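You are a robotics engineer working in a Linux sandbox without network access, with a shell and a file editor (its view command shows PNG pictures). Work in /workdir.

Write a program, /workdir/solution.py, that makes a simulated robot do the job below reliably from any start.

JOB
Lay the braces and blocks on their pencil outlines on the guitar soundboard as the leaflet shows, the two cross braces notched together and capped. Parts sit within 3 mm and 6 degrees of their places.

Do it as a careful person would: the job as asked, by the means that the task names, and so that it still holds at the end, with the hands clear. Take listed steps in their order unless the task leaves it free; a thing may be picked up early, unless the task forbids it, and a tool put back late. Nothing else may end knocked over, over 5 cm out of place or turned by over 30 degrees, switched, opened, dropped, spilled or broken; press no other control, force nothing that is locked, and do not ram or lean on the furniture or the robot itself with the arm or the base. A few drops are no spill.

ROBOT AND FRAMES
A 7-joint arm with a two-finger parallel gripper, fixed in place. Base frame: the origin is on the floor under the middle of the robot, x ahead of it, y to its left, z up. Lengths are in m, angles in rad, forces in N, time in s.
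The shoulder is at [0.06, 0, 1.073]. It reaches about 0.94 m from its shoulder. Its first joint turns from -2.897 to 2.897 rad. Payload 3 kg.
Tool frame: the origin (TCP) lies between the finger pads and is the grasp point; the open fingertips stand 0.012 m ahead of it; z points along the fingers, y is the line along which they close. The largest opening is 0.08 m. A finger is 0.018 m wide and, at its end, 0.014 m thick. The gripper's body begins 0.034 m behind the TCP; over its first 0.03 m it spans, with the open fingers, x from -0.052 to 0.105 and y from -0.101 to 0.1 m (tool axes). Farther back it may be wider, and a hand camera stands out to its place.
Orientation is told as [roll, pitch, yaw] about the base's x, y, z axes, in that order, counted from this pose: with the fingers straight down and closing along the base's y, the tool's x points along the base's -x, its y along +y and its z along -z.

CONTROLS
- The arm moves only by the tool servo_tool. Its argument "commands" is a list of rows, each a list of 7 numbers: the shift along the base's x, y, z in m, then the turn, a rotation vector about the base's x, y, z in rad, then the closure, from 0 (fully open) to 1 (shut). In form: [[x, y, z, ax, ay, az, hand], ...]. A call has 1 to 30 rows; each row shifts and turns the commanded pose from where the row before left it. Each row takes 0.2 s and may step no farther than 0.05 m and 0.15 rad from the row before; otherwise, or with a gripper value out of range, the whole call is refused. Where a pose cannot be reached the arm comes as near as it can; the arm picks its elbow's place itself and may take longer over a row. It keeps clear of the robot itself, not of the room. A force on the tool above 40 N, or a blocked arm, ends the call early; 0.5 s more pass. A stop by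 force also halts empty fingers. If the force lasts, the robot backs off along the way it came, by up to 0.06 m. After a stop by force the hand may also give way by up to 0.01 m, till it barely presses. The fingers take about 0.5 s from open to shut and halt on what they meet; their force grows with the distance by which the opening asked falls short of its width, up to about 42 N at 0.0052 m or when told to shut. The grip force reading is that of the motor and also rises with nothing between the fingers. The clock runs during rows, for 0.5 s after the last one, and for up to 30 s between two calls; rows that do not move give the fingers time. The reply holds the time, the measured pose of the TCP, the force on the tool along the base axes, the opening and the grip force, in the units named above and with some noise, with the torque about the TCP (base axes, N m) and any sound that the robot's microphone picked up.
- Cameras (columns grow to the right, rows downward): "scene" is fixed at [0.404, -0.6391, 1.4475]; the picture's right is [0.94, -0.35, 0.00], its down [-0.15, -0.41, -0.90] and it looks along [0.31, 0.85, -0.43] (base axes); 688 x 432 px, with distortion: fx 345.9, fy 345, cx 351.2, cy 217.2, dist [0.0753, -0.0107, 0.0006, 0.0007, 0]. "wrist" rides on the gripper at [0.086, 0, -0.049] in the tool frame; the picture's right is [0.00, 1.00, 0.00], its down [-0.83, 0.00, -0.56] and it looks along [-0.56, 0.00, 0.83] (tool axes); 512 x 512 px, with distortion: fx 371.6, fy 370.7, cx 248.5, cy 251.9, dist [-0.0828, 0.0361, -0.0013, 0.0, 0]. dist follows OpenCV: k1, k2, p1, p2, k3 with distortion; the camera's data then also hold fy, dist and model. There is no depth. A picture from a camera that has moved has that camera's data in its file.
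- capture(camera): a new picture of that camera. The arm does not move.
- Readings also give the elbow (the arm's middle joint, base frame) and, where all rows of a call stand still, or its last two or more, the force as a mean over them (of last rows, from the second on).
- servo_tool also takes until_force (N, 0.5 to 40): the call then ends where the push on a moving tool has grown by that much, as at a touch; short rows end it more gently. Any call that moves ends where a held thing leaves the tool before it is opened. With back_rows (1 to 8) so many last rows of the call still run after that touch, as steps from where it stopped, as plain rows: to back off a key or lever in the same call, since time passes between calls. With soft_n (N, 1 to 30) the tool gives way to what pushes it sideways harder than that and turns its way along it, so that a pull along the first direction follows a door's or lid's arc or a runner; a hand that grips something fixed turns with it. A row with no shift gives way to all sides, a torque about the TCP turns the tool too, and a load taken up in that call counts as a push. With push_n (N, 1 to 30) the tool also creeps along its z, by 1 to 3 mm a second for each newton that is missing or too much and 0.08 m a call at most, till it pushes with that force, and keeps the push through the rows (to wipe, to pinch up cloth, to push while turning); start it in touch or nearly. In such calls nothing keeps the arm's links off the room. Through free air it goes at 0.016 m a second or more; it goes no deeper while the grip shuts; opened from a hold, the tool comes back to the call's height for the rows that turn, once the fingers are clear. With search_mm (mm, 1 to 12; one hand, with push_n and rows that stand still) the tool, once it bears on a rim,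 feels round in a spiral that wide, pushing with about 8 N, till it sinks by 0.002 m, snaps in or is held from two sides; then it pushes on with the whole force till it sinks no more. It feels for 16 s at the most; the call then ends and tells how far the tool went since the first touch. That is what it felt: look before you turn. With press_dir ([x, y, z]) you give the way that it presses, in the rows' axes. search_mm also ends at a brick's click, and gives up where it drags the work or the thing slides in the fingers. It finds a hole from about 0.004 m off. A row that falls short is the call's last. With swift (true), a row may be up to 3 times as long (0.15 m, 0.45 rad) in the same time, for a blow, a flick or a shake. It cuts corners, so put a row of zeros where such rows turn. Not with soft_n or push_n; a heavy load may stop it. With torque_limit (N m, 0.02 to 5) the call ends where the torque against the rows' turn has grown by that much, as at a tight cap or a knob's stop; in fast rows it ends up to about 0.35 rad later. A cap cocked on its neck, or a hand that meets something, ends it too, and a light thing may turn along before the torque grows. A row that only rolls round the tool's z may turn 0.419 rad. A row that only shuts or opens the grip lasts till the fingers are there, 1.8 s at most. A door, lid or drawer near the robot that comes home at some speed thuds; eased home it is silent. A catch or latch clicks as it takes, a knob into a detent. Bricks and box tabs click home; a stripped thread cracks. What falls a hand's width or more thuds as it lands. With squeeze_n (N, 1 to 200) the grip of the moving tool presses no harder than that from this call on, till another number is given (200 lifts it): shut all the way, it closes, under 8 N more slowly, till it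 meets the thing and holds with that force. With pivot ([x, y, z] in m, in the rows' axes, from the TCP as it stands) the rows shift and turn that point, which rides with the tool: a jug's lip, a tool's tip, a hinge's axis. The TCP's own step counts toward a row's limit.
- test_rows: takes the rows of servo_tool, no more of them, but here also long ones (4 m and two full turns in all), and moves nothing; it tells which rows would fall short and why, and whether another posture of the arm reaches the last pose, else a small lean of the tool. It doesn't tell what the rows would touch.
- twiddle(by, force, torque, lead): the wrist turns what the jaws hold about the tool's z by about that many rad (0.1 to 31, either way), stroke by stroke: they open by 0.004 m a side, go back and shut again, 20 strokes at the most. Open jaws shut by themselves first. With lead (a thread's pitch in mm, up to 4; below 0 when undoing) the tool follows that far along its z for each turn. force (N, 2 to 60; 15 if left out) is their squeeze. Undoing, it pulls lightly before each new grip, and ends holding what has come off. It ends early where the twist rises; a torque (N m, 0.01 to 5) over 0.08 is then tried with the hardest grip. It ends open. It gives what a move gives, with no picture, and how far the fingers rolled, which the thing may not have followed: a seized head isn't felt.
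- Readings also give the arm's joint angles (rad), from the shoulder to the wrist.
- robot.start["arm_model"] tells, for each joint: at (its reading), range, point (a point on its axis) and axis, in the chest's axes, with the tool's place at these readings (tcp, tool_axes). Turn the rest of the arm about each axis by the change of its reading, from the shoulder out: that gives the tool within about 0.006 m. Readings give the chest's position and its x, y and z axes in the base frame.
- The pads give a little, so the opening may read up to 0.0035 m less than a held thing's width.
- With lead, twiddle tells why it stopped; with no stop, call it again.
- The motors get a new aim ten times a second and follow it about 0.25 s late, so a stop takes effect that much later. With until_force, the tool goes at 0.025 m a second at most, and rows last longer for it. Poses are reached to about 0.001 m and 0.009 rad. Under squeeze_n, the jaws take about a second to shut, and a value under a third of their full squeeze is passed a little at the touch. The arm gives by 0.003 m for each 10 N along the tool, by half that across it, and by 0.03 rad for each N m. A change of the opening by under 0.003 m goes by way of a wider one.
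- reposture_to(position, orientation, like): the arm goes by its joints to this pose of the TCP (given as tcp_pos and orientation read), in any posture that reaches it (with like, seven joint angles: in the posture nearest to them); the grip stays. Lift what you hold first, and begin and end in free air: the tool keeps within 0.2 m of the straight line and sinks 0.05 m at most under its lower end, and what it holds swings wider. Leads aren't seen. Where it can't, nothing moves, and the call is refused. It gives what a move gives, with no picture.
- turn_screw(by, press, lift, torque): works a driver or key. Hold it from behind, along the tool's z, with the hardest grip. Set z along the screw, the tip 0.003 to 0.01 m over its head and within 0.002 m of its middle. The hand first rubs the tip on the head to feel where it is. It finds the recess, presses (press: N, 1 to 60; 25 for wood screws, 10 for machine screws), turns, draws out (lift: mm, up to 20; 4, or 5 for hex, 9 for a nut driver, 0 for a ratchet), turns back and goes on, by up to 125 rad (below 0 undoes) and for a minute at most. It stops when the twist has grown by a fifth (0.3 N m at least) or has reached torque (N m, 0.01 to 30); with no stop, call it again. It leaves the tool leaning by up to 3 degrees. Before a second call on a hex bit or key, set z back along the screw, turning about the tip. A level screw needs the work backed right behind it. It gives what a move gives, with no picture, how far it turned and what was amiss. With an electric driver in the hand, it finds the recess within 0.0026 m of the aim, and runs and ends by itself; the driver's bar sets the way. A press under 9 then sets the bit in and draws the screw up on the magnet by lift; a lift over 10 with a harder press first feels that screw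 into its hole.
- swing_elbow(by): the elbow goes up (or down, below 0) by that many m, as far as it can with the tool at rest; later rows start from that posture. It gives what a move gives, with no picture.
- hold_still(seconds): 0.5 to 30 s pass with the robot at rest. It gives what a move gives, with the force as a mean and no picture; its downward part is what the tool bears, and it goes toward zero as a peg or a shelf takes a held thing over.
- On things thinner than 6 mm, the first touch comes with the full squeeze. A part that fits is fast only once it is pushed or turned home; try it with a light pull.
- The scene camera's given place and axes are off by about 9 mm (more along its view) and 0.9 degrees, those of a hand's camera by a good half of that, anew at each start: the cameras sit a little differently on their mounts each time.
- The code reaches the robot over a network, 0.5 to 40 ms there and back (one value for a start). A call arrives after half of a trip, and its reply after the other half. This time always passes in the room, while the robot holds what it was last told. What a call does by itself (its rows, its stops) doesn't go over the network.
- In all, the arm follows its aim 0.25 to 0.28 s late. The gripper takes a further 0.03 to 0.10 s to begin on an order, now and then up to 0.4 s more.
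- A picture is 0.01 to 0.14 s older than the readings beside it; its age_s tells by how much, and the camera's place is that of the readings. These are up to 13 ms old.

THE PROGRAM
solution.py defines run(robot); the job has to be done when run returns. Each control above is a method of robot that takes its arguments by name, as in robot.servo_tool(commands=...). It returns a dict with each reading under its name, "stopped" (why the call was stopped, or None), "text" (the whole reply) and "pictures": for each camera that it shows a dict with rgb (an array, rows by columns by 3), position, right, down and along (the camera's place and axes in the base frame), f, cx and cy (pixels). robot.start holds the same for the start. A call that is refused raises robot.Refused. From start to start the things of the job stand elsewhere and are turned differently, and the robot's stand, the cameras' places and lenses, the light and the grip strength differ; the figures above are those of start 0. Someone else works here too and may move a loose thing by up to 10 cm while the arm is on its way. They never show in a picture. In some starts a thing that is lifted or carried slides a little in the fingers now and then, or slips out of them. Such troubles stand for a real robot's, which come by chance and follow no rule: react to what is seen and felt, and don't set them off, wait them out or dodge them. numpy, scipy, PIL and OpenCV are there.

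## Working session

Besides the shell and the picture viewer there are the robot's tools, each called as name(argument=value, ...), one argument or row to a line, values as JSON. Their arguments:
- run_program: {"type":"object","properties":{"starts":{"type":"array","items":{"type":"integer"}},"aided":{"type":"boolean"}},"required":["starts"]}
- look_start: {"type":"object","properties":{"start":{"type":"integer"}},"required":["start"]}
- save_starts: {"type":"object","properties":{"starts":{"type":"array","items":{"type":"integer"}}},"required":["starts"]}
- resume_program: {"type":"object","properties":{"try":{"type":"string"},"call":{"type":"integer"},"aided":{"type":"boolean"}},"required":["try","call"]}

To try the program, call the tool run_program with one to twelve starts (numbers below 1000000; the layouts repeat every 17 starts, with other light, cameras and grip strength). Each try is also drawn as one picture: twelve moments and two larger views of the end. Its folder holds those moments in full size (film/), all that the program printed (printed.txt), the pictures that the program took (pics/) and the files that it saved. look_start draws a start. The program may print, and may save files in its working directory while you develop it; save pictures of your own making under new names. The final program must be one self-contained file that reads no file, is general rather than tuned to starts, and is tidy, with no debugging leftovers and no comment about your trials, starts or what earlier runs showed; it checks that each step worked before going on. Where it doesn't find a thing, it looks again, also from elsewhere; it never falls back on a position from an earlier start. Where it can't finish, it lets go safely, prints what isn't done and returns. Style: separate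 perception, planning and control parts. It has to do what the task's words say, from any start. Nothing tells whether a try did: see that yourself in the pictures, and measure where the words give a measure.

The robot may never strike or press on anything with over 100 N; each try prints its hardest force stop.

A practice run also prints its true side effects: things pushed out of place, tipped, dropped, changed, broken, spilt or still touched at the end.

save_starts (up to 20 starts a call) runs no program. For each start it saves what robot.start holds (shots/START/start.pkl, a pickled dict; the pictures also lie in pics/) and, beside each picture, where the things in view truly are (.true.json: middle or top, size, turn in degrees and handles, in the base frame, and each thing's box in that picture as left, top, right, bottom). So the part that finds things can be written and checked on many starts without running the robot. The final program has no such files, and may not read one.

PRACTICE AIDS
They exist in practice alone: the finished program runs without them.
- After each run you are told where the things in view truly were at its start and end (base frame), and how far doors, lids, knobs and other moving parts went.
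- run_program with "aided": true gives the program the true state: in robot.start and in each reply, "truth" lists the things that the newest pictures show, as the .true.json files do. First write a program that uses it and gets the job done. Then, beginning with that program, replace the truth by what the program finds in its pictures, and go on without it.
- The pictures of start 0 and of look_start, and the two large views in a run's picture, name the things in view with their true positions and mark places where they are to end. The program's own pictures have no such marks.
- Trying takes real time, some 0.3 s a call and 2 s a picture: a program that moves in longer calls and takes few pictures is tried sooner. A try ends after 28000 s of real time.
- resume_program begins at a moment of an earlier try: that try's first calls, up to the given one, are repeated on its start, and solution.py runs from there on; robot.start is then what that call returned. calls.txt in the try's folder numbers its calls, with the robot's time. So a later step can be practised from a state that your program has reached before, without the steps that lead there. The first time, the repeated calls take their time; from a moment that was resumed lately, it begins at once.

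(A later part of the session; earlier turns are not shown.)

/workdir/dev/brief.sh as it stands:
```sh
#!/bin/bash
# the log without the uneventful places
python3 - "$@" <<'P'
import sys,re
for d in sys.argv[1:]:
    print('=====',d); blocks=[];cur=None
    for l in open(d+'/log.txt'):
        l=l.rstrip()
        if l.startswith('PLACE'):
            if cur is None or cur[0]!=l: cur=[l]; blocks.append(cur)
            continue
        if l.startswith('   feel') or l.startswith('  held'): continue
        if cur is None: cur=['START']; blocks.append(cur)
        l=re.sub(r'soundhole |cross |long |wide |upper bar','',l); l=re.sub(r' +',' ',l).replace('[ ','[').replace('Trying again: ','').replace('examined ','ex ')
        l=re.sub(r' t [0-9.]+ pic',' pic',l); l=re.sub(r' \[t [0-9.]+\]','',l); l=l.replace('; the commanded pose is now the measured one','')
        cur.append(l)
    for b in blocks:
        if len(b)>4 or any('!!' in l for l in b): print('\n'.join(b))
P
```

```bash
cd /workdir; cat src/30_parts.py src/40_bench.py; cat dev/edit.py dev/build.sh dev/t_rec.py dev/t_drop.py
```

```text
# ======================================================================================
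# Perception: the parts
# ======================================================================================

@dataclass(eq=False)
class Part:
    shape: Shape
    pose: np.ndarray
    fit: float = 0.0        # how well the pictures bear out its outline, from 0 to 1
    seen: float = 0.0       # how many whole outlines' worth the pictures show
    sure: bool = False      # whether close views have told it from the shapes that look like it
    setbacks: list = field(default_factory=list)    # the kind and the tool's pose of each step that failed on it

    def setbacks_at(self, kind, tool):
        return sum(kind is other and np.linalg.norm((pose - tool)[:3, 3]) < 0.012 for other, pose in self.setbacks)

    @property
    def middle(self):
        return apply(self.pose, self.shape.middle)

    @property
    def corners(self):
        return apply(self.pose, self.shape.corners)

    @property
    def level(self):
        """A frame in the part's middle, with z up and x along its longest level side."""
        spans = self.pose[:2, :3] * self.shape.size
        x, y = spans[:, np.linalg.norm(spans, axis=0).argmax()]
        return shift(*self.middle) @ turn(z=np.arctan2(y, x))

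    @property
    def stance(self):
        """The number of the stance that it is nearest to; 0 is upright."""
        return int(np.argmax([max(round((self.pose @ twin @ inverse(stance))[2, 2], 6) for twin in self.shape.twins)
                              for stance in self.shape.stances]))

    def ray_depths(self, eye, points, margin):
        """Where the rays from eye meet the part's box (1 at the points); inf where they miss."""
        start = apply(inverse(self.pose), eye) - self.shape.middle
        steps = (points - eye) @ self.pose[:3, :3] + 1e-12
        half = np.sign(steps) * (self.shape.size / 2 + margin)
        entry, leave = ((-half - start) / steps).max(axis=1), ((half - start) / steps).min(axis=1)
        return np.where(entry < leave, entry, np.inf)

    def silhouette(self, view, image, value):
        pixels = view.project(self.corners)
        if np.abs(pixels - view.centre).max() < 1.3 * view.focal[0]:
            for face in self.shape.faces:
                fill(image, pixels[face], value)


def visible_edges(part, view, others, spacing):
    """Sample the edges of the part's faces that look toward the camera.

    Gives points, their pixels, the outward directions in the picture, whether each is on
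    the outline or a crease, and how many pixels of plain face lie beside it.
    """
    shape, eye, corners = part.shape, view.pose[:3, 3], part.corners
    normals = shape.normals @ part.pose[:3, :3].T
    anchors = corners[[face[0] for face in shape.faces]]
    facing = (normals * unit(eye - anchors)).sum(axis=1)
    first, second, own, beside = shape.edges.T
    crease = facing[beside] > 0
    keep = (facing[own] > 0) & ~(crease & ((own > beside) | ((normals[own] * normals[beside]).sum(axis=1) > 0.5)))
    lengths = np.linalg.norm(corners[second] - corners[first], axis=1)
    counts = keep * np.ceil(lengths / spacing).astype(int)
    edge = np.repeat(np.arange(len(counts)), counts)
    share = (np.arange(len(edge)) - np.repeat(np.cumsum(counts) - counts, counts) + 1) / (counts[edge] + 1)
    along = (corners[second] - corners[first])[edge]
    points, along = corners[first][edge] + share[:, None] * along, unit(along)
    pixels = view.project(points)
    outward = unit(view.project(points + 0.1 * MM * along) - pixels)[:, ::-1] * (-1, 1)
    room = np.full(len(edge), np.inf)
    for faces, counted in ((own[edge], True), (beside[edge], crease[edge])):
        inward = np.cross(normals[faces], along)
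        depth = np.abs(inward @ part.pose[:3, :3]) @ shape.size
        width = np.abs(((view.project(points + 0.1 * MM * inward) - pixels) * outward).sum(axis=1))
        room = np.where(counted, np.minimum(room, width * depth / (0.1 * MM)), room)
    good = (view.shows(pixels + 3 * outward) & view.shows(pixels - 3 * outward)
            & (sample(view.relief, pixels, cv2.INTER_NEAREST) < points[:, 2]))
    for other in others:
        depths = other.ray_depths(eye, points, 0.7 * MM)
        good &= depths > (1e6 if other.shape.tone == shape.tone else 0.99)
    return points[good], pixels[good], outward[good], ~crease[edge][good], room[good]


def measure_edges(part, view, others, reach, sharp):
    """Search the picture across the part's edges.

    Gives the points, how far out each edge was found (pixels, nan where not) and the pixels
    per metre of motion.  The plain search follows the wood's colour; the sharp one finds the
    steepest step, also along creases.
    """
    spacing = float(np.clip(part.shape.size[0] / 40, 1.2 * MM, 3 * MM))
    points, pixels, outward, outline, room = visible_edges(part, view, others, spacing)
    keep = room > 3 if sharp else outline
    points, pixels, outward, outline = points[keep], pixels[keep], outward[keep], outline[keep]
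    if not len(points):
        return points, np.zeros(0), points
    steps = np.arange(-reach - 2.5, reach + 2.6, 0.5)
    line = pixels[:, None] + outward[:, None] * steps[:, None]
    wood = ndimage.uniform_filter1d(view.amount(part.shape.tone, line), 3, axis=1)
    response = wood[:, 2:-8] - wood[:, 8:-2]
    least = 0.3
    if sharp:
        colours = sample(view.smooth, line, cv2.INTER_CUBIC)
        steepness = np.linalg.norm(colours[:, 4:-6] - colours[:, 6:-4], axis=2)
        gate = np.where(outline, response.max(axis=1) > least, True)
        response = steepness * gate[:, None] * np.where(outline[:, None], np.clip(response / least, 0, 1), 1)
        least = 5.0
    else:
        response = response * (1 - 0.3 * np.abs(steps[5:-5]) / reach)
    index, inside = peak_offsets(response)
    offsets = np.where(inside & (response.max(axis=1) > least), index * 0.5 - reach, np.nan)
    slopes = np.stack([((view.project(points + 0.1 * MM * axis) - pixels) * outward).sum(axis=1)
                       for axis in np.eye(3)], axis=1) / (0.1 * MM)
    return points, offsets, slopes


FREE = np.array([0.02, 0.02, 0.02, 0.3, 0.3, 0.3])
NO_ROLL = FREE * (1, 1, 1, 1e-4, 1, 1)
RESTING = FREE * (1, 1, 1e-4, 1e-4, 1e-4, 1)


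def fit_part(part, views, others, slack, reaches, sharp=False, axes=None):
    """Move the part till its edges lie on those in the pictures.

    slack tells how freely it shifts along and turns about the axes (its level frame by
    default); reaches are the search distances in pixels, one for each round.
    """
    part = Part(part.shape, part.pose)
    others = [o for o in others if np.linalg.norm(o.middle - part.middle)
              < (o.shape.size[0] + part.shape.size[0]) / 2 + 0.07]
    views = [v for v in views if v.shows(v.project(np.vstack([part.corners, part.middle]))).any()]
    pivot = part.level if axes is None else axes
    start, values = part.pose, np.zeros(7)
    stiffness = 1 / np.square(np.r_[slack, 0.05])
    for reach in reaches:
        found = [measure_edges(part, view, others, reach, sharp) for view in views]
        if not sum(np.isfinite(offsets).sum() for _, offsets, _ in found) > 8:
            return part
        points, offsets, slopes = (np.concatenate(a) for a in zip(*found))
        good = np.isfinite(offsets)
        points, offsets = apply(inverse(pivot), points[good]), offsets[good]
        slopes = slopes[good] @ pivot[:3, :3]
        slopes = np.c_[slopes, np.cross(points - values[:3], slopes), np.ones(len(points))]
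        step = -values * (np.arange(7) == 6)
        for spread in np.maximum(np.array([0.6, 0.3, 0.15]) * reach, 0.35 if sharp else 0.7):
            errors = offsets - values[6] - slopes @ step
            weights = 1 / (spread ** 2 + errors ** 2)
            step += np.linalg.solve(slopes.T @ (slopes * weights[:, None]) + np.diag(stiffness),
                                    slopes.T @ (weights * errors) - stiffness * (values + step))
        values += step
        part.pose = pivot @ twist(values[:6]) @ inverse(pivot) @ start
    return judge(part, views, others)


def judge(part, views, others):
    """Set how well the pictures bear out the part's outline, and how much of it they show."""
    offsets = np.concatenate([measure_edges(part, view, others, 4, False)[1] for view in views] + [[]])
    if len(offsets) > 8:
        swell = np.clip(np.median(np.nan_to_num(offsets)), -0.7, 0.7)
        part.fit = np.nan_to_num(np.exp(-np.square((offsets - swell) / 1.5))).mean()
        part.seen = len(offsets) * np.clip(part.shape.size[0] / 40, 1.2 * MM, 3 * MM) / (2 * part.shape.size[:2].sum())
    return part


def levelled(part):
    """The part's pose, turned about its middle till a face is level."""
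    axes = part.pose[:3, :3]
    top = axes[:, np.abs(axes[2]).argmax()]
    righting = unit(np.cross(top * np.sign(top[2]), UP)) * np.arctan2(np.hypot(*top[:2]), abs(top[2]))
    return shift(*part.middle) @ turn(*righting) @ shift(*-part.middle) @ part.pose


def set_level(part, bench, within):
    """The part laid exactly flat on the surface under it; None if it is too far from that."""
    pose = levelled(part)
    local = apply(inverse(bench.board) @ pose, part.shape.skin(0.005))
    surfaces = set(bench.ground_at(local).tolist())
    if part.shape in RISERS and np.isclose(max(surfaces), MAT_Z):
        surfaces.add(RISER_Z)
    if part.shape is CAP:
        surfaces.add(LAP_Z)
    drop = min((local[:, 2].min() - z for z in surfaces), key=abs)
    if max(part.shape.distance(pose, part.pose), abs(drop)) > within:
        return None
    return Part(part.shape, shift(z=-drop) @ pose, part.fit, part.seen)


def wood_along(part, views, others, stations):
    """At these stations on the line through the part's ends: 1 where the views show its wood, -1 where they don't."""
    ends = part.shape.corners[np.abs(part.shape.corners[:, 0]) > 0.49 * part.shape.size[0]]
    spine = apply(part.pose, np.outer(stations, (1, 0, 0)) + (0, 0, ends[:, 2].max() - MM))
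    votes = np.zeros(len(spine))
    for view in views:
        pixels = view.project(spine)
        shown = view.shows(pixels) & (sample(view.relief, pixels, cv2.INTER_NEAREST) < spine[:, 2])
        for other in others:
            shown &= other.ray_depths(view.pose[:3, 3], spine, MM) > (1e6 if other.shape.tone == part.shape.tone else 1)
        votes += shown * (2 * view.amount(part.shape.tone, pixels) - 1)
    return np.clip(votes, -1, 1)


def crispness(part, views, others):
    """How closely the steepest steps in the pictures follow the part's edges, from 0 to 1.

    It is marked down where the wood runs on past an end, as the part may be a piece of a longer one.
    """
    offsets = np.concatenate([measure_edges(part, view, others, 2.5, True)[1] for view in views] + [[]])
    beyond = part.shape.size[0] / 2 + np.arange(3, 10) * MM
    runs_on = part.shape.tone == "spruce" and any(
        wood_along(part, views, others + [part], end * beyond).mean() > 0.6 for end in (1, -1))
    return np.nan_to_num(np.exp(-np.square(offsets + 0.3))).sum() / max(len(offsets), 20) * (0.6 if runs_on else 1)


def slid_into_place(part, views, others):
    """The part, shifted along its length if its wood is plainly seen to lie farther along."""
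    length, step = part.shape.size[0], 2 * MM
    count = round(length / step)
    votes = wood_along(part, views, others, np.arange(3 * count + 1) * step - 1.5 * length)
    offsets = np.arange(-count, count + 1) * step
    scores = np.convolve(votes, np.ones(count + 1), "valid") * step - 0.02 * np.abs(offsets)
    if part.shape.tone != "spruce" or scores.max() < scores[count] + 0.008:
        return part
    return replace(part, pose=part.pose @ shift(offsets[scores.argmax()]))


def identify(part, views, others, bench):
    """Measure a part in close views, trying each stance of each shape that it may be taken for.

    The fit of the part that is returned is its crispness.
    """
    slack = FREE if part.shape in BLOCKS else NO_ROLL
    shapes = next((group for group in LOOKALIKES if part.shape in group and not part.sure), [part.shape])
    rough = slid_into_place(fit_part(part, views, others, slack, (14, 10, 6)), views, others)
    upright = min((rough.pose @ part.shape.turned(axes) for axes in QUARTER_TURNS),
                  key=lambda pose: np.abs(pose - rough.level)[:3, :3].sum())
    options = []
    for shape in shapes:
        for stance in shape.stances:
            guess = Part(shape, upright @ shift(*part.shape.middle) @ frame(axes=stance[:3, :3]) @ shift(*-shape.middle))
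            guess = fit_part(guess, views, others, slack, (10, 6, 4))
            for start, freedom, favour in ((guess, FREE, 0), (set_level(guess, bench, 4.5 * MM), RESTING, 0.15)):
                if start:
                    option = fit_part(start, views, others, freedom, (4, 3, 2, 1.5), sharp=True)
                    option.fit = crispness(option, views, others)
                    options.append((option.fit + favour, option))
    best = max(options, key=lambda option: option[0])[1]
    if best.shape in NOTCHES and not part.sure:
        best.shape = max(NOTCHES, key=lambda shape: crispness(Part(NOTCHES[shape], best.pose), views, others))
    return best


def overhead(views, grid, material, heights, known=()):
    """For each cell: the best share of views that show this material at one height, and that height.

    What the bench or known parts hide counts for nothing; the share is nan where no view shows the cell.
    """
    layers = []
    for view in views:
        hidden = np.zeros_like(view.clear)
        for part in known:
            part.silhouette(view, hidden, 1)
        clear = view.clear * (1 - widened(hidden, 5))
        layers.append([cv2.undistort(image, view.matrix, view.lens)
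                       for image in (np.dstack([view.masks[material] * clear, 255 * clear]), view.relief)])
    best, level = np.full(grid.shape, -1, np.float32), np.zeros(grid.shape)
    for z in heights:
        cells = np.array([[0, grid.cell, grid.origin[0]], [grid.cell, 0, grid.origin[1]], [0, 0, z], [0, 0, 1]])
        total = np.zeros((*grid.shape, 2), np.float32)
        for view, (layer, relief) in zip(views, layers):
            total += cv2.warpPerspective(layer * (relief < grid.pose[2, 3] + z)[..., None],
                                         view.matrix @ (inverse(view.pose) @ grid.pose @ cells)[:3],
                                         grid.shape[::-1], flags=cv2.INTER_LINEAR | cv2.WARP_INVERSE_MAP)
        share = np.where(total[..., 1] > 0.9 * 255, total[..., 0] / (total[..., 1] + 0.2 * 255), -1)
        level[share > best], best = z, np.maximum(best, share)
    return np.where(best < 0, np.nan, best), level


def longest_bar(points):
    """The points (x, y, z) that make the longest straight bar among these."""
    best = np.zeros(len(points), bool)
    for angle in np.radians(np.arange(0, 180, 1.5)):
        across = points[:, :2] @ (-np.sin(angle), np.cos(angle))
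< truncated lines 287-314 >
...e
        rise, level = np.polyfit(local[:, 0], local[:, 2], 1) if length > 0.1 else (0, centre[2])
        for middle, angle in itertools.product(middles, (0, np.pi) if shape is PLATE else (0,)):
            yield (axes @ shift(middle, 0, level + rise * middle) @ turn(y=-np.arctan(rise))
                   @ turn(z=angle) @ stance)


def blobs(views, bench, tone, stout, known):
    """The patches of one wood that the views agree on, as points in the board frame; blocks make stout ones."""
    grid = bench.search_grid
    heights = np.arange(-0.008, 0.05, 0.012) if stout else np.arange(-0.021, 0.018, 0.003)
    share, height = overhead(views, grid, tone, heights, known)
    wood = (share > 0.68) & bench.searched()
    bridged = cv2.morphologyEx(wood.astype(np.uint8), cv2.MORPH_CLOSE, np.ones((15, 15))) > 0
    joined = wood | bridged & np.isnan(share)
    labels, _ = ndimage.label(opened(joined, 7) if stout else joined, np.ones((3, 3)))
    for rows, columns in ndimage.value_indices(labels * wood, ignore_value=0).values():
        points = np.c_[grid.local(rows, columns), height[rows, columns]]
        if len(points) >= 15:
            yield longest_bar(points) if tone == "spruce" else points


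def find_parts(views, bench, wanted, known, within=lambda points: True):
    """Find as many of the wanted shapes as the views show, apart from the known parts."""
    def merit(part):
        return part.fit * min(1, 0.4 + part.seen / 4) * (part.seen > 0.6)

    wanted, found = list(wanted), []
    for lenient, least in ((False, 0.42), (True, 0.38), (True, 0.32)):
        options, kinds = [], {}
        for shape in dict.fromkeys(wanted):
            kinds.setdefault((shape.tone, shape in BLOCKS), []).append(shape)
        for (tone, stout), shapes in kinds.items():
            for points, shape in itertools.product(filter(within, blobs(views, bench, tone, stout, known + found)), shapes):
                slack = FREE if shape in (*BLOCKS, PLATE) else NO_ROLL
                for guess in guesses(shape, points, bench.ground_at, lenient):
                    part = fit_part(Part(shape, bench.board @ guess), views, known + found, slack, (10, 6, 4))
                    if part.fit > 0.33:
                        part = fit_part(part, views, known + found, slack, (4, 3, 2), sharp=True)
                        part.fit = crispness(part, views, known + found)
                        options.append(part)
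        for part in sorted(options, key=merit, reverse=True):
            if (merit(part) > least and part.shape in wanted and bench.bears(part)
                    and not any(overlap(part, other) for other in known + found)):
                wanted.remove(part.shape)
                found.append(part)
    return found


def overlap(part, other):
    """Whether two parts claim the same room."""
    small, large = sorted((part, other), key=lambda p: p.shape.size.prod())
    spine = np.outer(np.linspace(-0.45, 0.45, 19), small.shape.size * (1, 0, 0)) + small.shape.middle
    local = apply(inverse(large.pose) @ small.pose, spine) - large.shape.middle
    return (np.abs(local) < large.shape.size / 2 + 0.001).all(axis=1).mean() > 0.3
# ======================================================================================
# Perception: the bench that the parts lie on
# ======================================================================================

def enclosing_box(points):
    """The level pose and size of the smallest rectangle round these points, long side along x."""
    centre, size, angle = cv2.minAreaRect(np.float32(points / MM))
    return (shift(*np.array(centre) * MM) @ turn(z=np.radians(angle + 90 * (size[1] > size[0]))),
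            np.sort(size)[::-1] * MM)


def find_leaflet(views, grid):
    """The middle of the leaflet's foot in the board frame, x toward its back; None if unseen."""
    paper = np.nan_to_num(overhead(views, grid, "paper", [BENCH_Z])[0])
    best, foot = 0.25, None
    for angle in np.radians(np.arange(-40, 40.1, 1)):
        turned = Grid(turn(z=angle), (0.05, 0.45), (-0.6, 0.6), 0.003)
        image = sample(paper, grid.pixels(turned.points()), border=cv2.BORDER_CONSTANT)
        band = cv2.blur(image, (round(LEAFLET_WIDTH / turned.cell), 3))
        scores = band[4:] - band[:-4]
        row, column = np.unravel_index(scores.argmax(), scores.shape)
        if scores[row, column] > best:
            best, foot = scores[row, column], turned.pose @ shift(*turned.local(row + 2, column))
    return foot


class Bench:
    """Heights of all that stays put (mats, workboard, tray, leaflet), in the board frame."""

    def __init__(self, board, views=()):
        self.board = board
        self.grid = Grid(board, (-0.45, 0.6), (-0.9, 0.9), 0.001)
        self.search_grid = Grid(board, (BENCH_FRONT - 0.03, 0.42), (-0.78, 0.78), 0.0015)
        self.ground = np.full(self.grid.shape, BENCH_Z, np.float32)
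        self.mats, self.risers = [], []
        for polygon, z in [(WORKBOARD, WORKBOARD_Z), (SOUNDBOARD, 0), (SOUNDHOLE, WORKBOARD_Z),
                           *((clamp, CLAMP_Z) for clamp in CLAMPS)]:
            self.grid.paint(self.ground, polygon, z)
        if views:
            self.add_mats(views)
            self.add_tray(views)
            self.add_leaflet(views)

    def add_mats(self, views):
        felt = overhead(views, self.search_grid, "felt", [MAT_Z])[0] > 0.5
        felt = cv2.morphologyEx(opened(felt, 5), cv2.MORPH_CLOSE, np.ones((19, 19)))
        self.mats = [enclosing_box(patch)[0] for patch in self.search_grid.patches(felt, 0.03)]
        for mat in self.mats:
            self.grid.paint(self.ground, placed_outline(mat, rectangle(*MAT_SIZE)), MAT_Z)

    def add_tray(self, views):
        yellow = overhead(views, self.search_grid, "yellow", [TRAY_Z - 0.003])[0] > 0.6
        for patch in self.search_grid.patches(opened(yellow, 25), 0.005):
            pose, size = enclosing_box(patch)
            self.grid.paint(self.ground, placed_outline(pose, rectangle(*size + 0.004)), TRAY_Z)

    def add_leaflet(self, views):
        self.leaflet = find_leaflet(views, self.search_grid)
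        if self.leaflet is not None:
            for back in np.arange(-0.004, LEAFLET_HEIGHT / LEAFLET_SLOPE, 0.002):
                slab = rectangle(LEAFLET_DEPTH - back, LEAFLET_WIDTH + 0.02, x=(LEAFLET_DEPTH + back) / 2)
                self.grid.paint(self.ground, placed_outline(self.leaflet, slab), BENCH_Z + LEAFLET_SLOPE * (back + 0.008))

    def mark_relief(self, view):
        """Tell the view where the mats and the workboard hide what lies beside them."""
        slabs = [(placed_outline(mat, rectangle(*MAT_SIZE)), MAT_Z) for mat in self.mats] + [(WORKBOARD, WORKBOARD_Z)]
        view.relief[:] = 0
        for outline, z in slabs:
            pixels = view.project(apply(self.board, at_height(along_outline(outline, 0.004)[0], z)))
            fill(view.relief, pixels, self.board[2, 3] + z - 4 * MM)

    def add_riser(self, riser):
        if not any(overlap(riser, other) for other in self.risers):
            self.risers.append(riser)
            self.grid.paint(self.ground, placed_outline(inverse(self.board) @ riser.pose, riser.shape.footprint), RISER_Z)

    def note_riser_under(self, part):
        """Enter the block under a thin part that lies raised over a mat."""
        pose = inverse(self.board) @ part.pose
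        if part.shape in RISERS and pose[2, 2] > 0.999 and abs(pose[2, 3] - RISER_Z) < 0.5 * MM:
            self.add_riser(Part(RISERS[part.shape], part.pose @ shift(z=MAT_Z - RISER_Z)))

    def ground_at(self, local):
        return sample(self.ground, self.grid.pixels(np.atleast_2d(local)), cv2.INTER_NEAREST).squeeze()

    def bears(self, part):
        """Whether the part neither sinks into the bench nor floats far over it."""
        local = apply(inverse(self.board) @ part.pose, part.shape.skin(0.01))
        lowest = np.min([self.ground_at(local[:, :2] + aside) for aside in rectangle(0.008, 0.008)], axis=0)
        sunk = (local[:, 2] < lowest - 0.006) & (local[:, 0] > BENCH_FRONT)
        return sunk.mean() < 0.05 and (local[:, 2] - self.ground_at(local)).min() < 0.025

    def searched(self):
        """The cells of the search grid in which a part can lie."""
        cells = self.search_grid.local(*np.indices(self.search_grid.shape))
        return self.ground_at(cells) < TRAY_Z - MM
def sub(f,a,b,n=1):
    s=open(f).read(); assert s.count(a)>=1,(f,a); open(f,'w').write(s.replace(a,b) if n==0 else s.replace(a,b,n))
def between(f,a,z,new):
    s=open(f).read(); i=s.index(a); j=s.index(z,i) if z else len(s); open(f,'w').write(s[:i]+new+s[j:])
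#!/bin/bash
cd /workdir; cat src/*.py "$@" > solution.py; python3 -m py_compile solution.py
import pickle,time,resource
np.set_printoptions(suppress=True,linewidth=190,precision=2)
LOG=[];TAG=['cal'];TRUTH=[[]];JOB=[None];VERB=[]
def say(*a):
    VERB.append(' '.join(map(str,a)))
def _picture(self):
    self.send([self.aim]*2)
    r=self.robot.capture(camera='wrist'); p=dict(r['pictures']['wrist'])
    TRUTH[0]=r.get('truth') or []
    LOG.append(dict(tag=TAG[0],pic=None,tool=self.pose,opening=self.opening,truth=r.get('truth'),joints=self.reading['joint angles'],aim=self.aim))
    with open('pics.pkl','ab') as f: pickle.dump(p,f)
    return View(p,self.pose,self.opening)
Arm.picture=_picture
def _wrap(cls,name,before=None,after=None):
    f=getattr(cls,name)
    def g(self,*a,**k):
        if before: before(self,*a,**k)
        r=f(self,*a,**k)
        if after: after(self,r,*a,**k)
        return r
    setattr(cls,name,g)
def _true(pt):
    if not TRUTH[0]: return None
    return min(TRUTH[0],key=lambda t:np.linalg.norm(np.array(t.get('centre',(9,9,9)))-pt))
def _tag(n): TAG[0]=n
def _loc(p,board):
    loc=inverse(board)@p.pose
    return '%s %s yaw %.1f tilt %.1f'%(p.shape.name,(apply(inverse(board),p.middle)*1e3).round(1),np.degrees(np.arctan2(loc[1,0],loc[0,0])),np.degrees(np.arccos(np.clip(loc[2,2],-1,1))))
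STATES=[]
def _state(s): STATES.append((len(LOG),[(p.shape.name,p.pose,p.sure) for p in s.parts],[(r.shape.size,r.pose) for r in s.bench.risers]))
_wrap(Scout,'survey',lambda s,*a:_tag('survey%d'%len(LOG) if s.parts else 'survey'),lambda s,r,*a:(say('survey',len(s.parts),'parts'),_state(s)))
_wrap(Scout,'search_near',lambda s,*a:_tag('near%d'%len(LOG)),lambda s,r,*a:say('search_near',[_loc(p,s.board) for p in r]))
_wrap(Scout,'review',lambda s,*a:(_tag('review%d'%len(LOG)),_state(s)),lambda s,r,*a:say('review changed',[p.shape.name for p in r]))
_identify=identify
FIT=[0]
def identify(*a):
    r=_identify(*a); FIT[0]=r.fit
    if r.fit<CRISP_ENOUGH: say('  poor fit %.2f'%r.fit,'pic',len(LOG))
    return r
def _ex(s,r,p):
    t=_true(p.middle)
    say('  examined',_loc(p,s.board),'fit %.2f'%FIT[0],'err',t and ((p.middle-t['centre'])*1e3).round(1),t and t['tilt'],'t',s.arm.reading['t'],'pic',len(LOG))
_wrap(Scout,'examine',lambda s,p:(_tag('close%d'%len(LOG)),_state(s)),_ex)
def _take(s,g):
    _tag('take%d'%len(LOG)); _state(s.scout)
    say('  take',g.part.shape.name,(g.hold[:3,3]*1e3).round(1),'lean %.0f/%.0f'%tuple(np.degrees(np.arccos(np.clip(-(p@g.hold)[2,2],-1,1))) for p in (g.part.pose,g.goal)),'open %.3f cost %.1f'%(g.opening,g.cost),'to',(apply(inverse(s.scout.board),g.goal[:3,3])*1e3).round(0))
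HELD=[None]
def _inhand(s,what):
    if s.arm.robot.start.get('truth') and INHAND:
        s.arm.picture(); t=_true(apply(s.arm.pose,HELD[0])); t and say('    in hand',what,t['name'],((apply(inverse(s.arm.pose),t['centre'])-HELD[0])*1e3).round(1),'tilt',t['tilt'],'w %.1f'%(s.arm.opening*1e3))
INHAND=False
def _held(s,r,g):
    HELD[0]=apply(r,g.part.shape.middle); say('  held w %.1f f %.1f'%(s.arm.opening*1e3,s.arm.reading['grip_force']),(r[:3,3]*1e3).round(1))
_wrap(Handler,'take',_take,_held)
_wrap(Handler,'set_down',lambda s,*a:_inhand(s,'hover'))
_wrap(Handler,'mate',lambda s,*a:_inhand(s,'hover'))
_wrap(Arm,'feel',None,lambda s,r,g,*a:say('   feel',r,(-s.error(g)[0]*1e3).round(2),np.degrees(-s.error(g)[1]).round(2),s.reading['wrist_force']))
_wrap(Arm,'send',None,lambda s,r,*a,**k:r and ('until_force' not in k or 'left' in r) and say('   STOP',r,s.reading['t'],s.reading['wrist_force']))
_wrap(Job,'step',lambda s,n:say('PLACE',n,PLACES[n][0].name))
_print=print
def print(*a): say('!!',*a,'[t %s]'%JOB[0].arm.reading['t']); 'again' in a[0] or 'Leaving' in a[0] or _print(*a)
_wrap(Job,'__init__',None,lambda s,r,*a:JOB.__setitem__(0,s))
def dump():
    job=JOB[0]
    open('log.txt','w').write('\n'.join(VERB)+'\n')
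    pickle.dump(dict(log=LOG,board=job.scout.board,truth=job.arm.robot.start.get('truth'),states=STATES,parts=[(p.shape.name,p.pose) for p in job.scout.parts]),open('rec.pkl','wb'))
    _print('tries',job.tries,'pics',len(LOG),'MB',resource.getrusage(resource.RUSAGE_SELF).ru_maxrss//1024,'cpu',round(time.process_time()))
_run=run
class Proxy:
    def __init__(s,robot): s._r=robot; s.n=0; s.seen=set()
    def __getattr__(s,name):
        f=getattr(s._r,name)
        if name in ('start','Refused') or not callable(f): return f
        def g(**k):
            s.n+=1
            r=f(**k)
            st=r.get('stopped'); F=np.linalg.norm(r.get('wrist_force',[0,0,0])); txt=r.get('text','')
            if (st and ('until_force' not in k or '40' in st or 'block' in st)) or F>12 or (name!='servo_tool' and name!='capture'):
                say('   CALL',s.n,name,'t',r.get('t'),'stopped:',st,'F',r.get('wrist_force'),'z',r.get('tcp_pos'))
            for w in ('thud','crack','click','sound'):
                if w in txt: say('   SOUND',s.n,[l for l in txt.split('\n') if w in l][:1]); break
            with open('replies.txt','a') as o: o.write('%d %s %s t %s st %s F %s p %s\n'%(s.n,name,{a:b for a,b in k.items() if a!='commands'},r.get('t'),st,r.get('wrist_force'),r.get('tcp_pos')))
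            return r
        return g
def run(robot):
    try: _run(Proxy(robot))
    finally: dump()
_wrap(Handler,'drag',lambda s,r:(_tag('drag%d'%len(LOG)),say('  DRAG',_loc(r.part,s.scout.board),'->',_loc(Part(r.part.shape,r.goal),s.scout.board))))

_rng=np.random.default_rng()
DROP=[False];DROPPED={}
def _arm_drop(s,g):
    n=DROPPED.get(g.part.shape.name,0)
    DROP[0]=n<1 and not lies_at(g.part,g.goal,0.02) and _rng.random()<P_DROP.get(g.part.shape.name,P_ELSE)
    if DROP[0]: DROPPED[g.part.shape.name]=n+1
P_DROP={};P_ELSE=0.22
_wrap(Handler,'carry',_arm_drop)
_travel=Arm.travel
def _drop_travel(self,route,step=0.045):
    if DROP[0] and self.held_width:
        DROP[0]=False
        poses=[self.aim]+list(route); way=[p for a,b in zip(poses,poses[1:]) for p in between(a,b,0.01,0.1)]
        k=int(_rng.integers(1,len(way)+1))
        _travel(self,way[:k:6]+[way[k-1]],step)
        say('   TESTDROP at',(apply(inverse(JOB[0].scout.board),self.pose[:3,3])*1e3).round())
        self.open_to(self.opening+0.006)
        raise Dropped('test drop')
    return _travel(self,route,step)
Arm.travel=_drop_travel
```

run_program(
  starts=[70],
)

```text
start 70: the program ran to its end; ended at 1330 s after 1024 calls; force stops 0; side effects: none; picture: runs/024_start70/film.png
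truly, at the start (base frame, m): rosewood bridge plate middle [0.333, 0.623, 0.762], turned -45.0 degrees; wide flat brace middle [0.29, 0.645, 0.762], turned 45.0 degrees; soundhole strip middle [0.196, 0.553, 0.763], turned 45.0 degrees; soundhole strip middle [0.146, 0.504, 0.763], turned 45.0 degrees; short soundhole block middle [0.216, 0.658, 0.756], turned -74.0 degrees; lower cross brace middle [0.174, 0.663, 0.759], turned 45.0 degrees; upper cross brace middle [0.2, 0.749, 0.747], turned -137.0 degrees; rosewood lap cap middle [0.237, 0.528, 0.762], turned 45.0 degrees; thick upper bar middle [0.798, 0.11, 0.76], turned 45.0 degrees; long tone bar middle [0.769, 0.139, 0.758], turned 45.0 degrees; long tone bar middle [0.739, 0.169, 0.758], turned 45.0 degrees; neck block middle [0.699, 0.0, 0.78], turned -166.0 degrees; tail block middle [0.647, 0.062, 0.78], turned -87.0 degrees; finger brace middle [0.747, 0.253, 0.757], turned 45.0 degrees; finger brace middle [0.69, 0.197, 0.757], turned 45.0 degrees; finger brace middle [0.634, 0.14, 0.757], turned 45.0 degrees
truly, at the end (base frame, m): rosewood bridge plate middle [0.496, 0.332, 0.766], turned -45.0 degrees; wide flat brace middle [0.355, 0.473, 0.766], turned 45.0 degrees; soundhole strip middle [0.431, 0.47, 0.767], turned 135.0 degrees; soundhole strip middle [0.358, 0.397, 0.767], turned 135.0 degrees; short soundhole block middle [0.439, 0.388, 0.768], turned -135.0 degrees; lower cross brace middle [0.486, 0.371, 0.771], turned 3.0 degrees; upper cross brace middle [0.456, 0.342, 0.771], turned -93.0 degrees; rosewood lap cap middle [0.458, 0.37, 0.781], turned 3.0 degrees; thick upper bar middle [0.371, 0.456, 0.772], turned 45.0 degrees; long tone bar middle [0.55, 0.253, 0.77], turned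 30.0 degrees; long tone bar middle [0.546, 0.296, 0.77], turned 32.0 degrees; neck block middle [0.334, 0.493, 0.792], turned 135.0 degrees; tail block middle [0.595, 0.231, 0.792], turned -45.0 degrees; finger brace middle [0.559, 0.406, 0.769], turned 93.0 degrees; finger brace middle [0.519, 0.404, 0.769], turned 93.0 degrees; finger brace middle [0.422, 0.268, 0.769], turned -3.0 degrees
Trying again: the fingers didn't shut on the finger brace.
Trying again: the finger brace isn't where it was seen.
All parts lie on their outlines.
```

```bash
cd /workdir; ls runs/024_start70 runs/024_start70/film; ls dev; cat dev/ev.sh dev/tr.py; head -c 600 runs/024_start70/printed.txt
```

```text
runs/024_start70:
calls.txt
film
film.png
pics
printed.txt
solution.py

runs/024_start70/film:
00_0s.png
01_46s.png
02_86s.png
03_141s.png
04_223s.png
05_312s.png
06_479s.png
07_623s.png
08_769s.png
09_947s.png
10_1109s.png
11_1330s.png
base0.py
brief.sh
build.sh
cache.py
cal4.pkl
case.py
cl.py
cls.py
col.py
col2.py
det.py
drawfit.py
drawfit2.py
edit.py
ev.sh
fix.py
hand.py
idn.py
lf.py
lib.py
mem.py
mk.py
mont.py
near.py
opts.py
ortho.py
pg.py
pnp.py
pnp2.py
prof.py
ri.py
share.py
short.sh
spot.py
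surv.py
surv2.py
sv.py
sv2.py
t.py
t_all.py
t_collect.py
t_drop.py
t_near.py
t_only.py
t_rec.py
t_settle.py
t_tip.py
tr.py
trace.py
u.py
why.py
zoom.py
#!/bin/bash
# eventful places only
dev/brief.sh "$@" | grep -v -E "swing_elbow|reposture_to" | sed 's/err None None //; s/ err \[[^]]*\]//' | awk '/^(PLACE|=====|START)/{if(n>3||e)printf "%s",b; b="";n=0;e=0} {b=b $0 "\n"; if($0!~/^PLACE/)n++; if($0~/!!|=====|CALL|SOUND/)e=1} END{printf "%s",b}' | cut -c1-150
# tr.py run first last : true board-frame places of parts, printed when they change
import pickle,sys,numpy as np
r=pickle.load(open('runs/'+sys.argv[1]+'/rec.pkl','rb')); B=np.linalg.inv(r['board']); yaw0=np.degrees(np.arctan2(r['board'][1,0],r['board'][0,0])); seen=[]
a,z=map(int,sys.argv[2:4])
for n,l in enumerate(r['log'][:z]):
    for t in l['truth'] or []:
        if 'centre' not in t or not any(k in t['name'] for k in ('brace','bar','block','strip','cap','plate')) or 'board' in t['name']: continue
        c=(B@[*t['centre'],1])[:3]*1e3
        if not any(m==t['name'] and np.abs(c-d).max()<1.8 and abs(y-t['yaw'])<2.5 for m,d,y in seen):
            seen.append((t['name'],c,t['yaw']))
            if n>=a: print(n,l['tag'],t['name'],c.round(0),'yaw',round((t['yaw']-yaw0+180)%360-180),'tilt',t['tilt'])
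Trying again: the fingers didn't shut on the finger brace.
Trying again: the finger brace isn't where it was seen.
All parts lie on their outlines.
```

View /workdir/runs/024_start70/film.png

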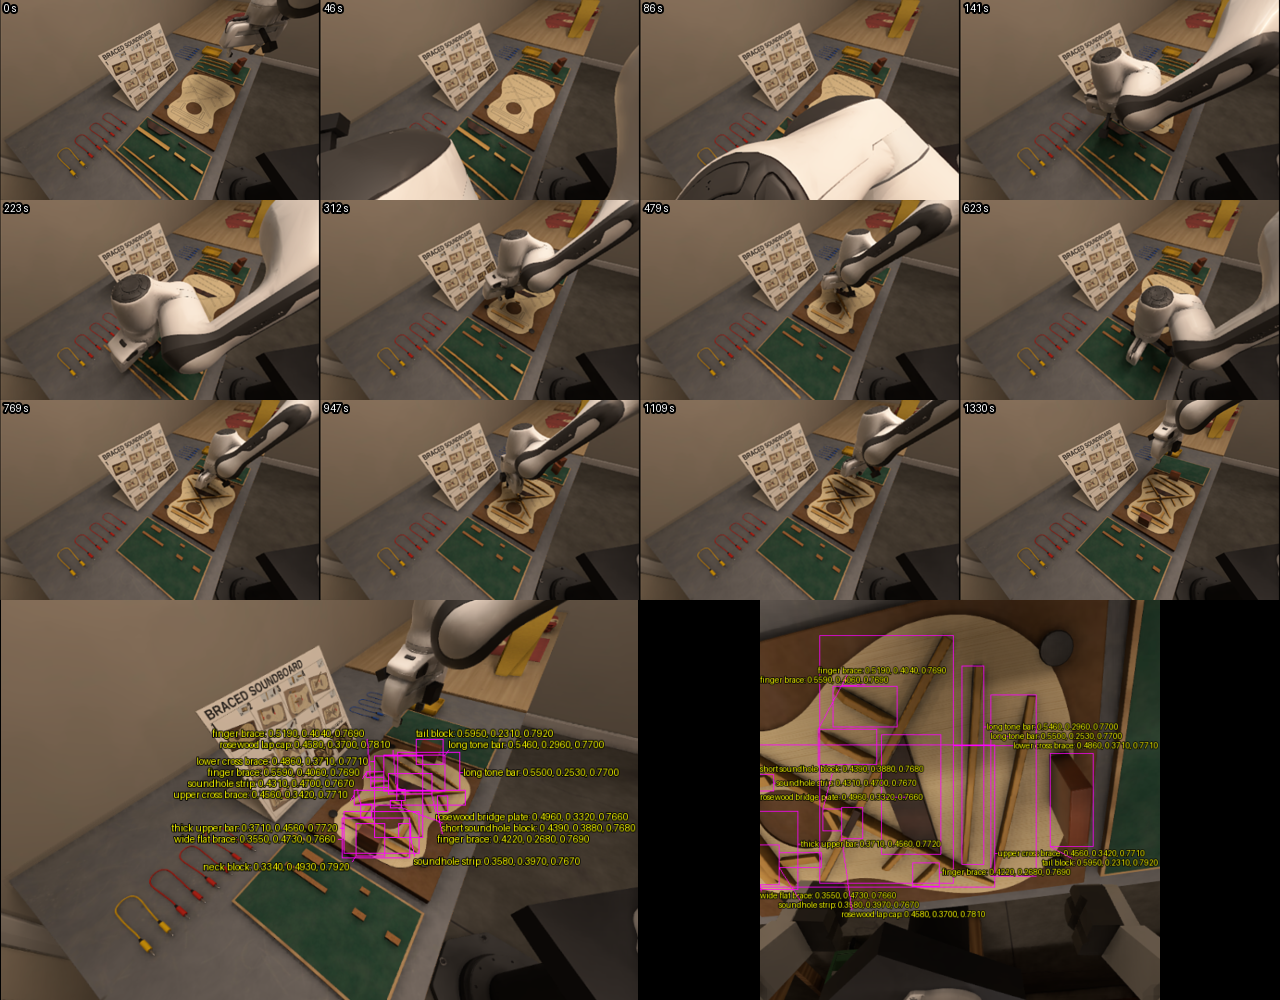

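```bash
cd /workdir; dev/ev.sh runs/023_start66 | tail -90 | cut -c1-170
```

```text
!! test drop.
review changed []
 ex strip [53.1 90.6 3. ] yaw 89.9 tilt 0.0 fit 0.85 0 pic 73
PLACE 6 upper cross brace
 ex upper brace [160.1 362. -4.5] yaw 174.6 tilt 0.0 fit 0.72 0 pic 90
 take upper brace [-0. 0. 18.1] lean 0/0 open 0.019 cost 0.7 to [-21. -19. 0.]
 TESTDROP at [18. 60. 56.]
search_near ['upper brace [19.2 61.4 16.9] yaw -148.6 tilt 5.0']
!! test drop.
review changed []
 ex upper brace [19.4 61.5 17.1] yaw -148.6 tilt 5.0 fit 0.78 5 pic 105
 take upper brace [-0. 0. 18.1] lean 5/0 open 0.019 cost 0.7 to [-21. -19. 0.]
 ex upper brace [-20.8 -19. 7.5] yaw -138.1 tilt 0.0 fit 0.71 0 pic 109
PLACE 8 thick upper bar
 ex thick [56.9 -424.8 -4. ] yaw 180.0 tilt 0.0 fit 0.63 0 pic 119
 take thick [-0. 0. 19.3] lean 0/0 open 0.022 cost 0.8 to [0. 123. 0.]
 TESTDROP at [55. -415. 64.]
search_near ['thick [55.4 -415.3 -3.9] yaw -179.9 tilt 0.0']
!! test drop.
review changed ['lower brace']
PLACE 10 long tone bar
 ex tone bar [57.1 -382.9 -6. ] yaw -180.0 tilt 0.0 fit 0.67 0 pic 151
 take tone bar [-0. 0. 14.5] lean 0/0 open 0.018 cost 0.1 to [-17. -148. 0.]
 TESTDROP at [26. -289. 47.]
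search_near ['tone bar [57.4 -308.4 -8.9] yaw 170.8 tilt 90.0']
!! test drop.
review changed []
 ex tone bar [25.4 -303.6 -9. ] yaw 170.7 tilt 90.0 fit 0.53 90 pic 172
 take tone bar [17.9 -12. 6. ] lean 10/10 open 0.024 cost 3.6 to [83. 411. -9.]
 ex tone bar [83. 405. -9.] yaw 179.9 tilt 90.0 fit 0.51 90 pic 176
 ex tail block [-88.5 -381. 16. ] yaw 178.8 tilt 0.0 fit 0.39 0 pic 179
 take tone bar [-0. -11.7 6. ] lean 0/0 open 0.024 cost 0.8 to [-94. -381. 47.]
 ex tone bar [-88.2 -381.3 47.2] yaw -91.1 tilt 92.3 fit 0.75 90 pic 183
 take tone bar [45. 0. 12.5] lean 92/8 open 0.050 cost 1.0 to [83. 405. -9.]
 CALL 985 servo_tool t 1373.8 stopped: None F [7.6, 1.2, 19.1] z [0.703, 0.0088, 0.8302]
!! the fingers didn't shut on the tone bar.
 poor fit 0.01 pic 187
search_near ['tone bar [-62.3 -443.1 -9.1] yaw 54.8 tilt 90.0']
!! the tone bar isn't where it was seen.
 ex tone bar [-62.3 -443.4 -9. ] yaw 54.8 tilt 90.0 fit 0.54 90 pic 195
 ex tail block [-82.8 -396.3 -21.1] yaw -168.2 tilt 8.1 fit 0.37 86 pic 201
survey 17 parts
!! there is no way to hold the tone bar.
 ex tone bar [-62.3 -443.3 -9. ] yaw 54.8 tilt 90.0 fit 0.53 90 pic 228
 ex tail block [-80.5 -412.9 -0.3] yaw 101.4 tilt 86.5 fit 0.60 86 pic 231
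 take tail block [0. 6.5 28. ] lean 6/0 open 0.068 cost 0.2 to [53. 363. -4.]
 ex tone bar [-61.8 -443.5 -9. ] yaw 54.7 tilt 90.0 fit 0.64 90 pic 235
survey 17 parts
!! there is no way to hold the tone bar.
 ex tone bar [-62.1 -443.7 -9. ] yaw 54.7 tilt 90.0 fit 0.56 90 pic 259
survey 17 parts
!! there is no way to hold the tone bar.
PLACE 13 finger brace
 ex finger brace [-37.8 -283.5 -7. ] yaw 170.7 tilt 0.0 fit 0.65 0 pic 300
 take finger brace [-0. 0. 14.5] lean 0/0 open 0.018 cost 0.2 to [-67. -18. 0.]
 TESTDROP at [-54. -136. 52.]
search_near ['finger brace [-53.4 -136. 4.6] yaw 149.3 tilt 0.1']
!! test drop.
review changed []
 ex finger brace [-53.5 -136. 5. ] yaw 149.3 tilt 0.0 fit 0.69 0 pic 315
 take finger brace [-0. 0. 14.5] lean 0/0 open 0.018 cost 0.2 to [-67. -18. 0.]
 ex finger brace [-66.9 -18.6 5. ] yaw 131.5 tilt 0.0 fit 0.68 0 pic 319
PLACE 15 neck block
 ex neck block [-37.7 -497.5 -10. ] yaw -145.4 tilt 90.0 fit 0.60 90 pic 329
 take neck block [0. 0.5 28. ] lean 0/0 open 0.064 cost 0.2 to [-69. 391. 2.]
 TESTDROP at [-38. -496. 53.]
search_near ['neck block [-36.4 -497.5 -9.9] yaw 34.7 tilt 89.6']
!! test drop.
review changed []
 ex neck block [-36.3 -497.5 -10. ] yaw -145.5 tilt 90.0 fit 0.57 90 pic 344
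 take neck block [0. 0.5 28. ] lean 0/0 open 0.064 cost 0.2 to [-69. 391. 2.]
 ex neck block [-97. 391. 2.] yaw 89.9 tilt 90.0 fit 0.51 90 pic 348
 take neck block [0. 14. 45.] lean 53/37 open 0.064 cost 6.2 to [122. -368. -12.]
 ex neck block [122.3 -368.3 16. ] yaw 89.9 tilt 0.0 fit 0.52 0 pic 352
 take neck block [0. 0. 45.] lean 0/0 open 0.040 cost 0.2 to [0. 174. 0.]
 ex neck block [0.4 174.2 28. ] yaw 0.1 tilt 0.0 fit 0.45 0 pic 356
PLACE 16 tail block
 ex tail block [53.6 391.7 -4. ] yaw -89.6 tilt 90.0 fit 0.62 90 pic 359
 take tail block [-0. 6.5 28. ] lean 0/0 open 0.068 cost 0.1 to [-69. 391. -4.]
 TESTDROP at [-31. 391. 30.]
search_near ['tail block [-30.4 390.9 -3.9] yaw -179.9 tilt 89.7']
!! test drop.
review changed []
 ex tail block [-30.6 391.1 -4. ] yaw 89.9 tilt 90.0 fit 0.58 90 pic 374
 take tail block [17. 8. 28.] lean 53/37 open 0.068 cost 5.9 to [55. 406. 16.]
 ex tail block [84.2 406. 16. ] yaw -0.3 tilt 0.0 fit 0.50 90 pic 378
 take tail block [0. 0. 45.] lean 0/0 open 0.028 cost 0.1 to [0. -195. 0.]
 ex tail block [-0.8 -195. 28. ] yaw 0.3 tilt 0.0 fit 0.45 90 pic 382
review changed []
!! Not laid: tone bar
```

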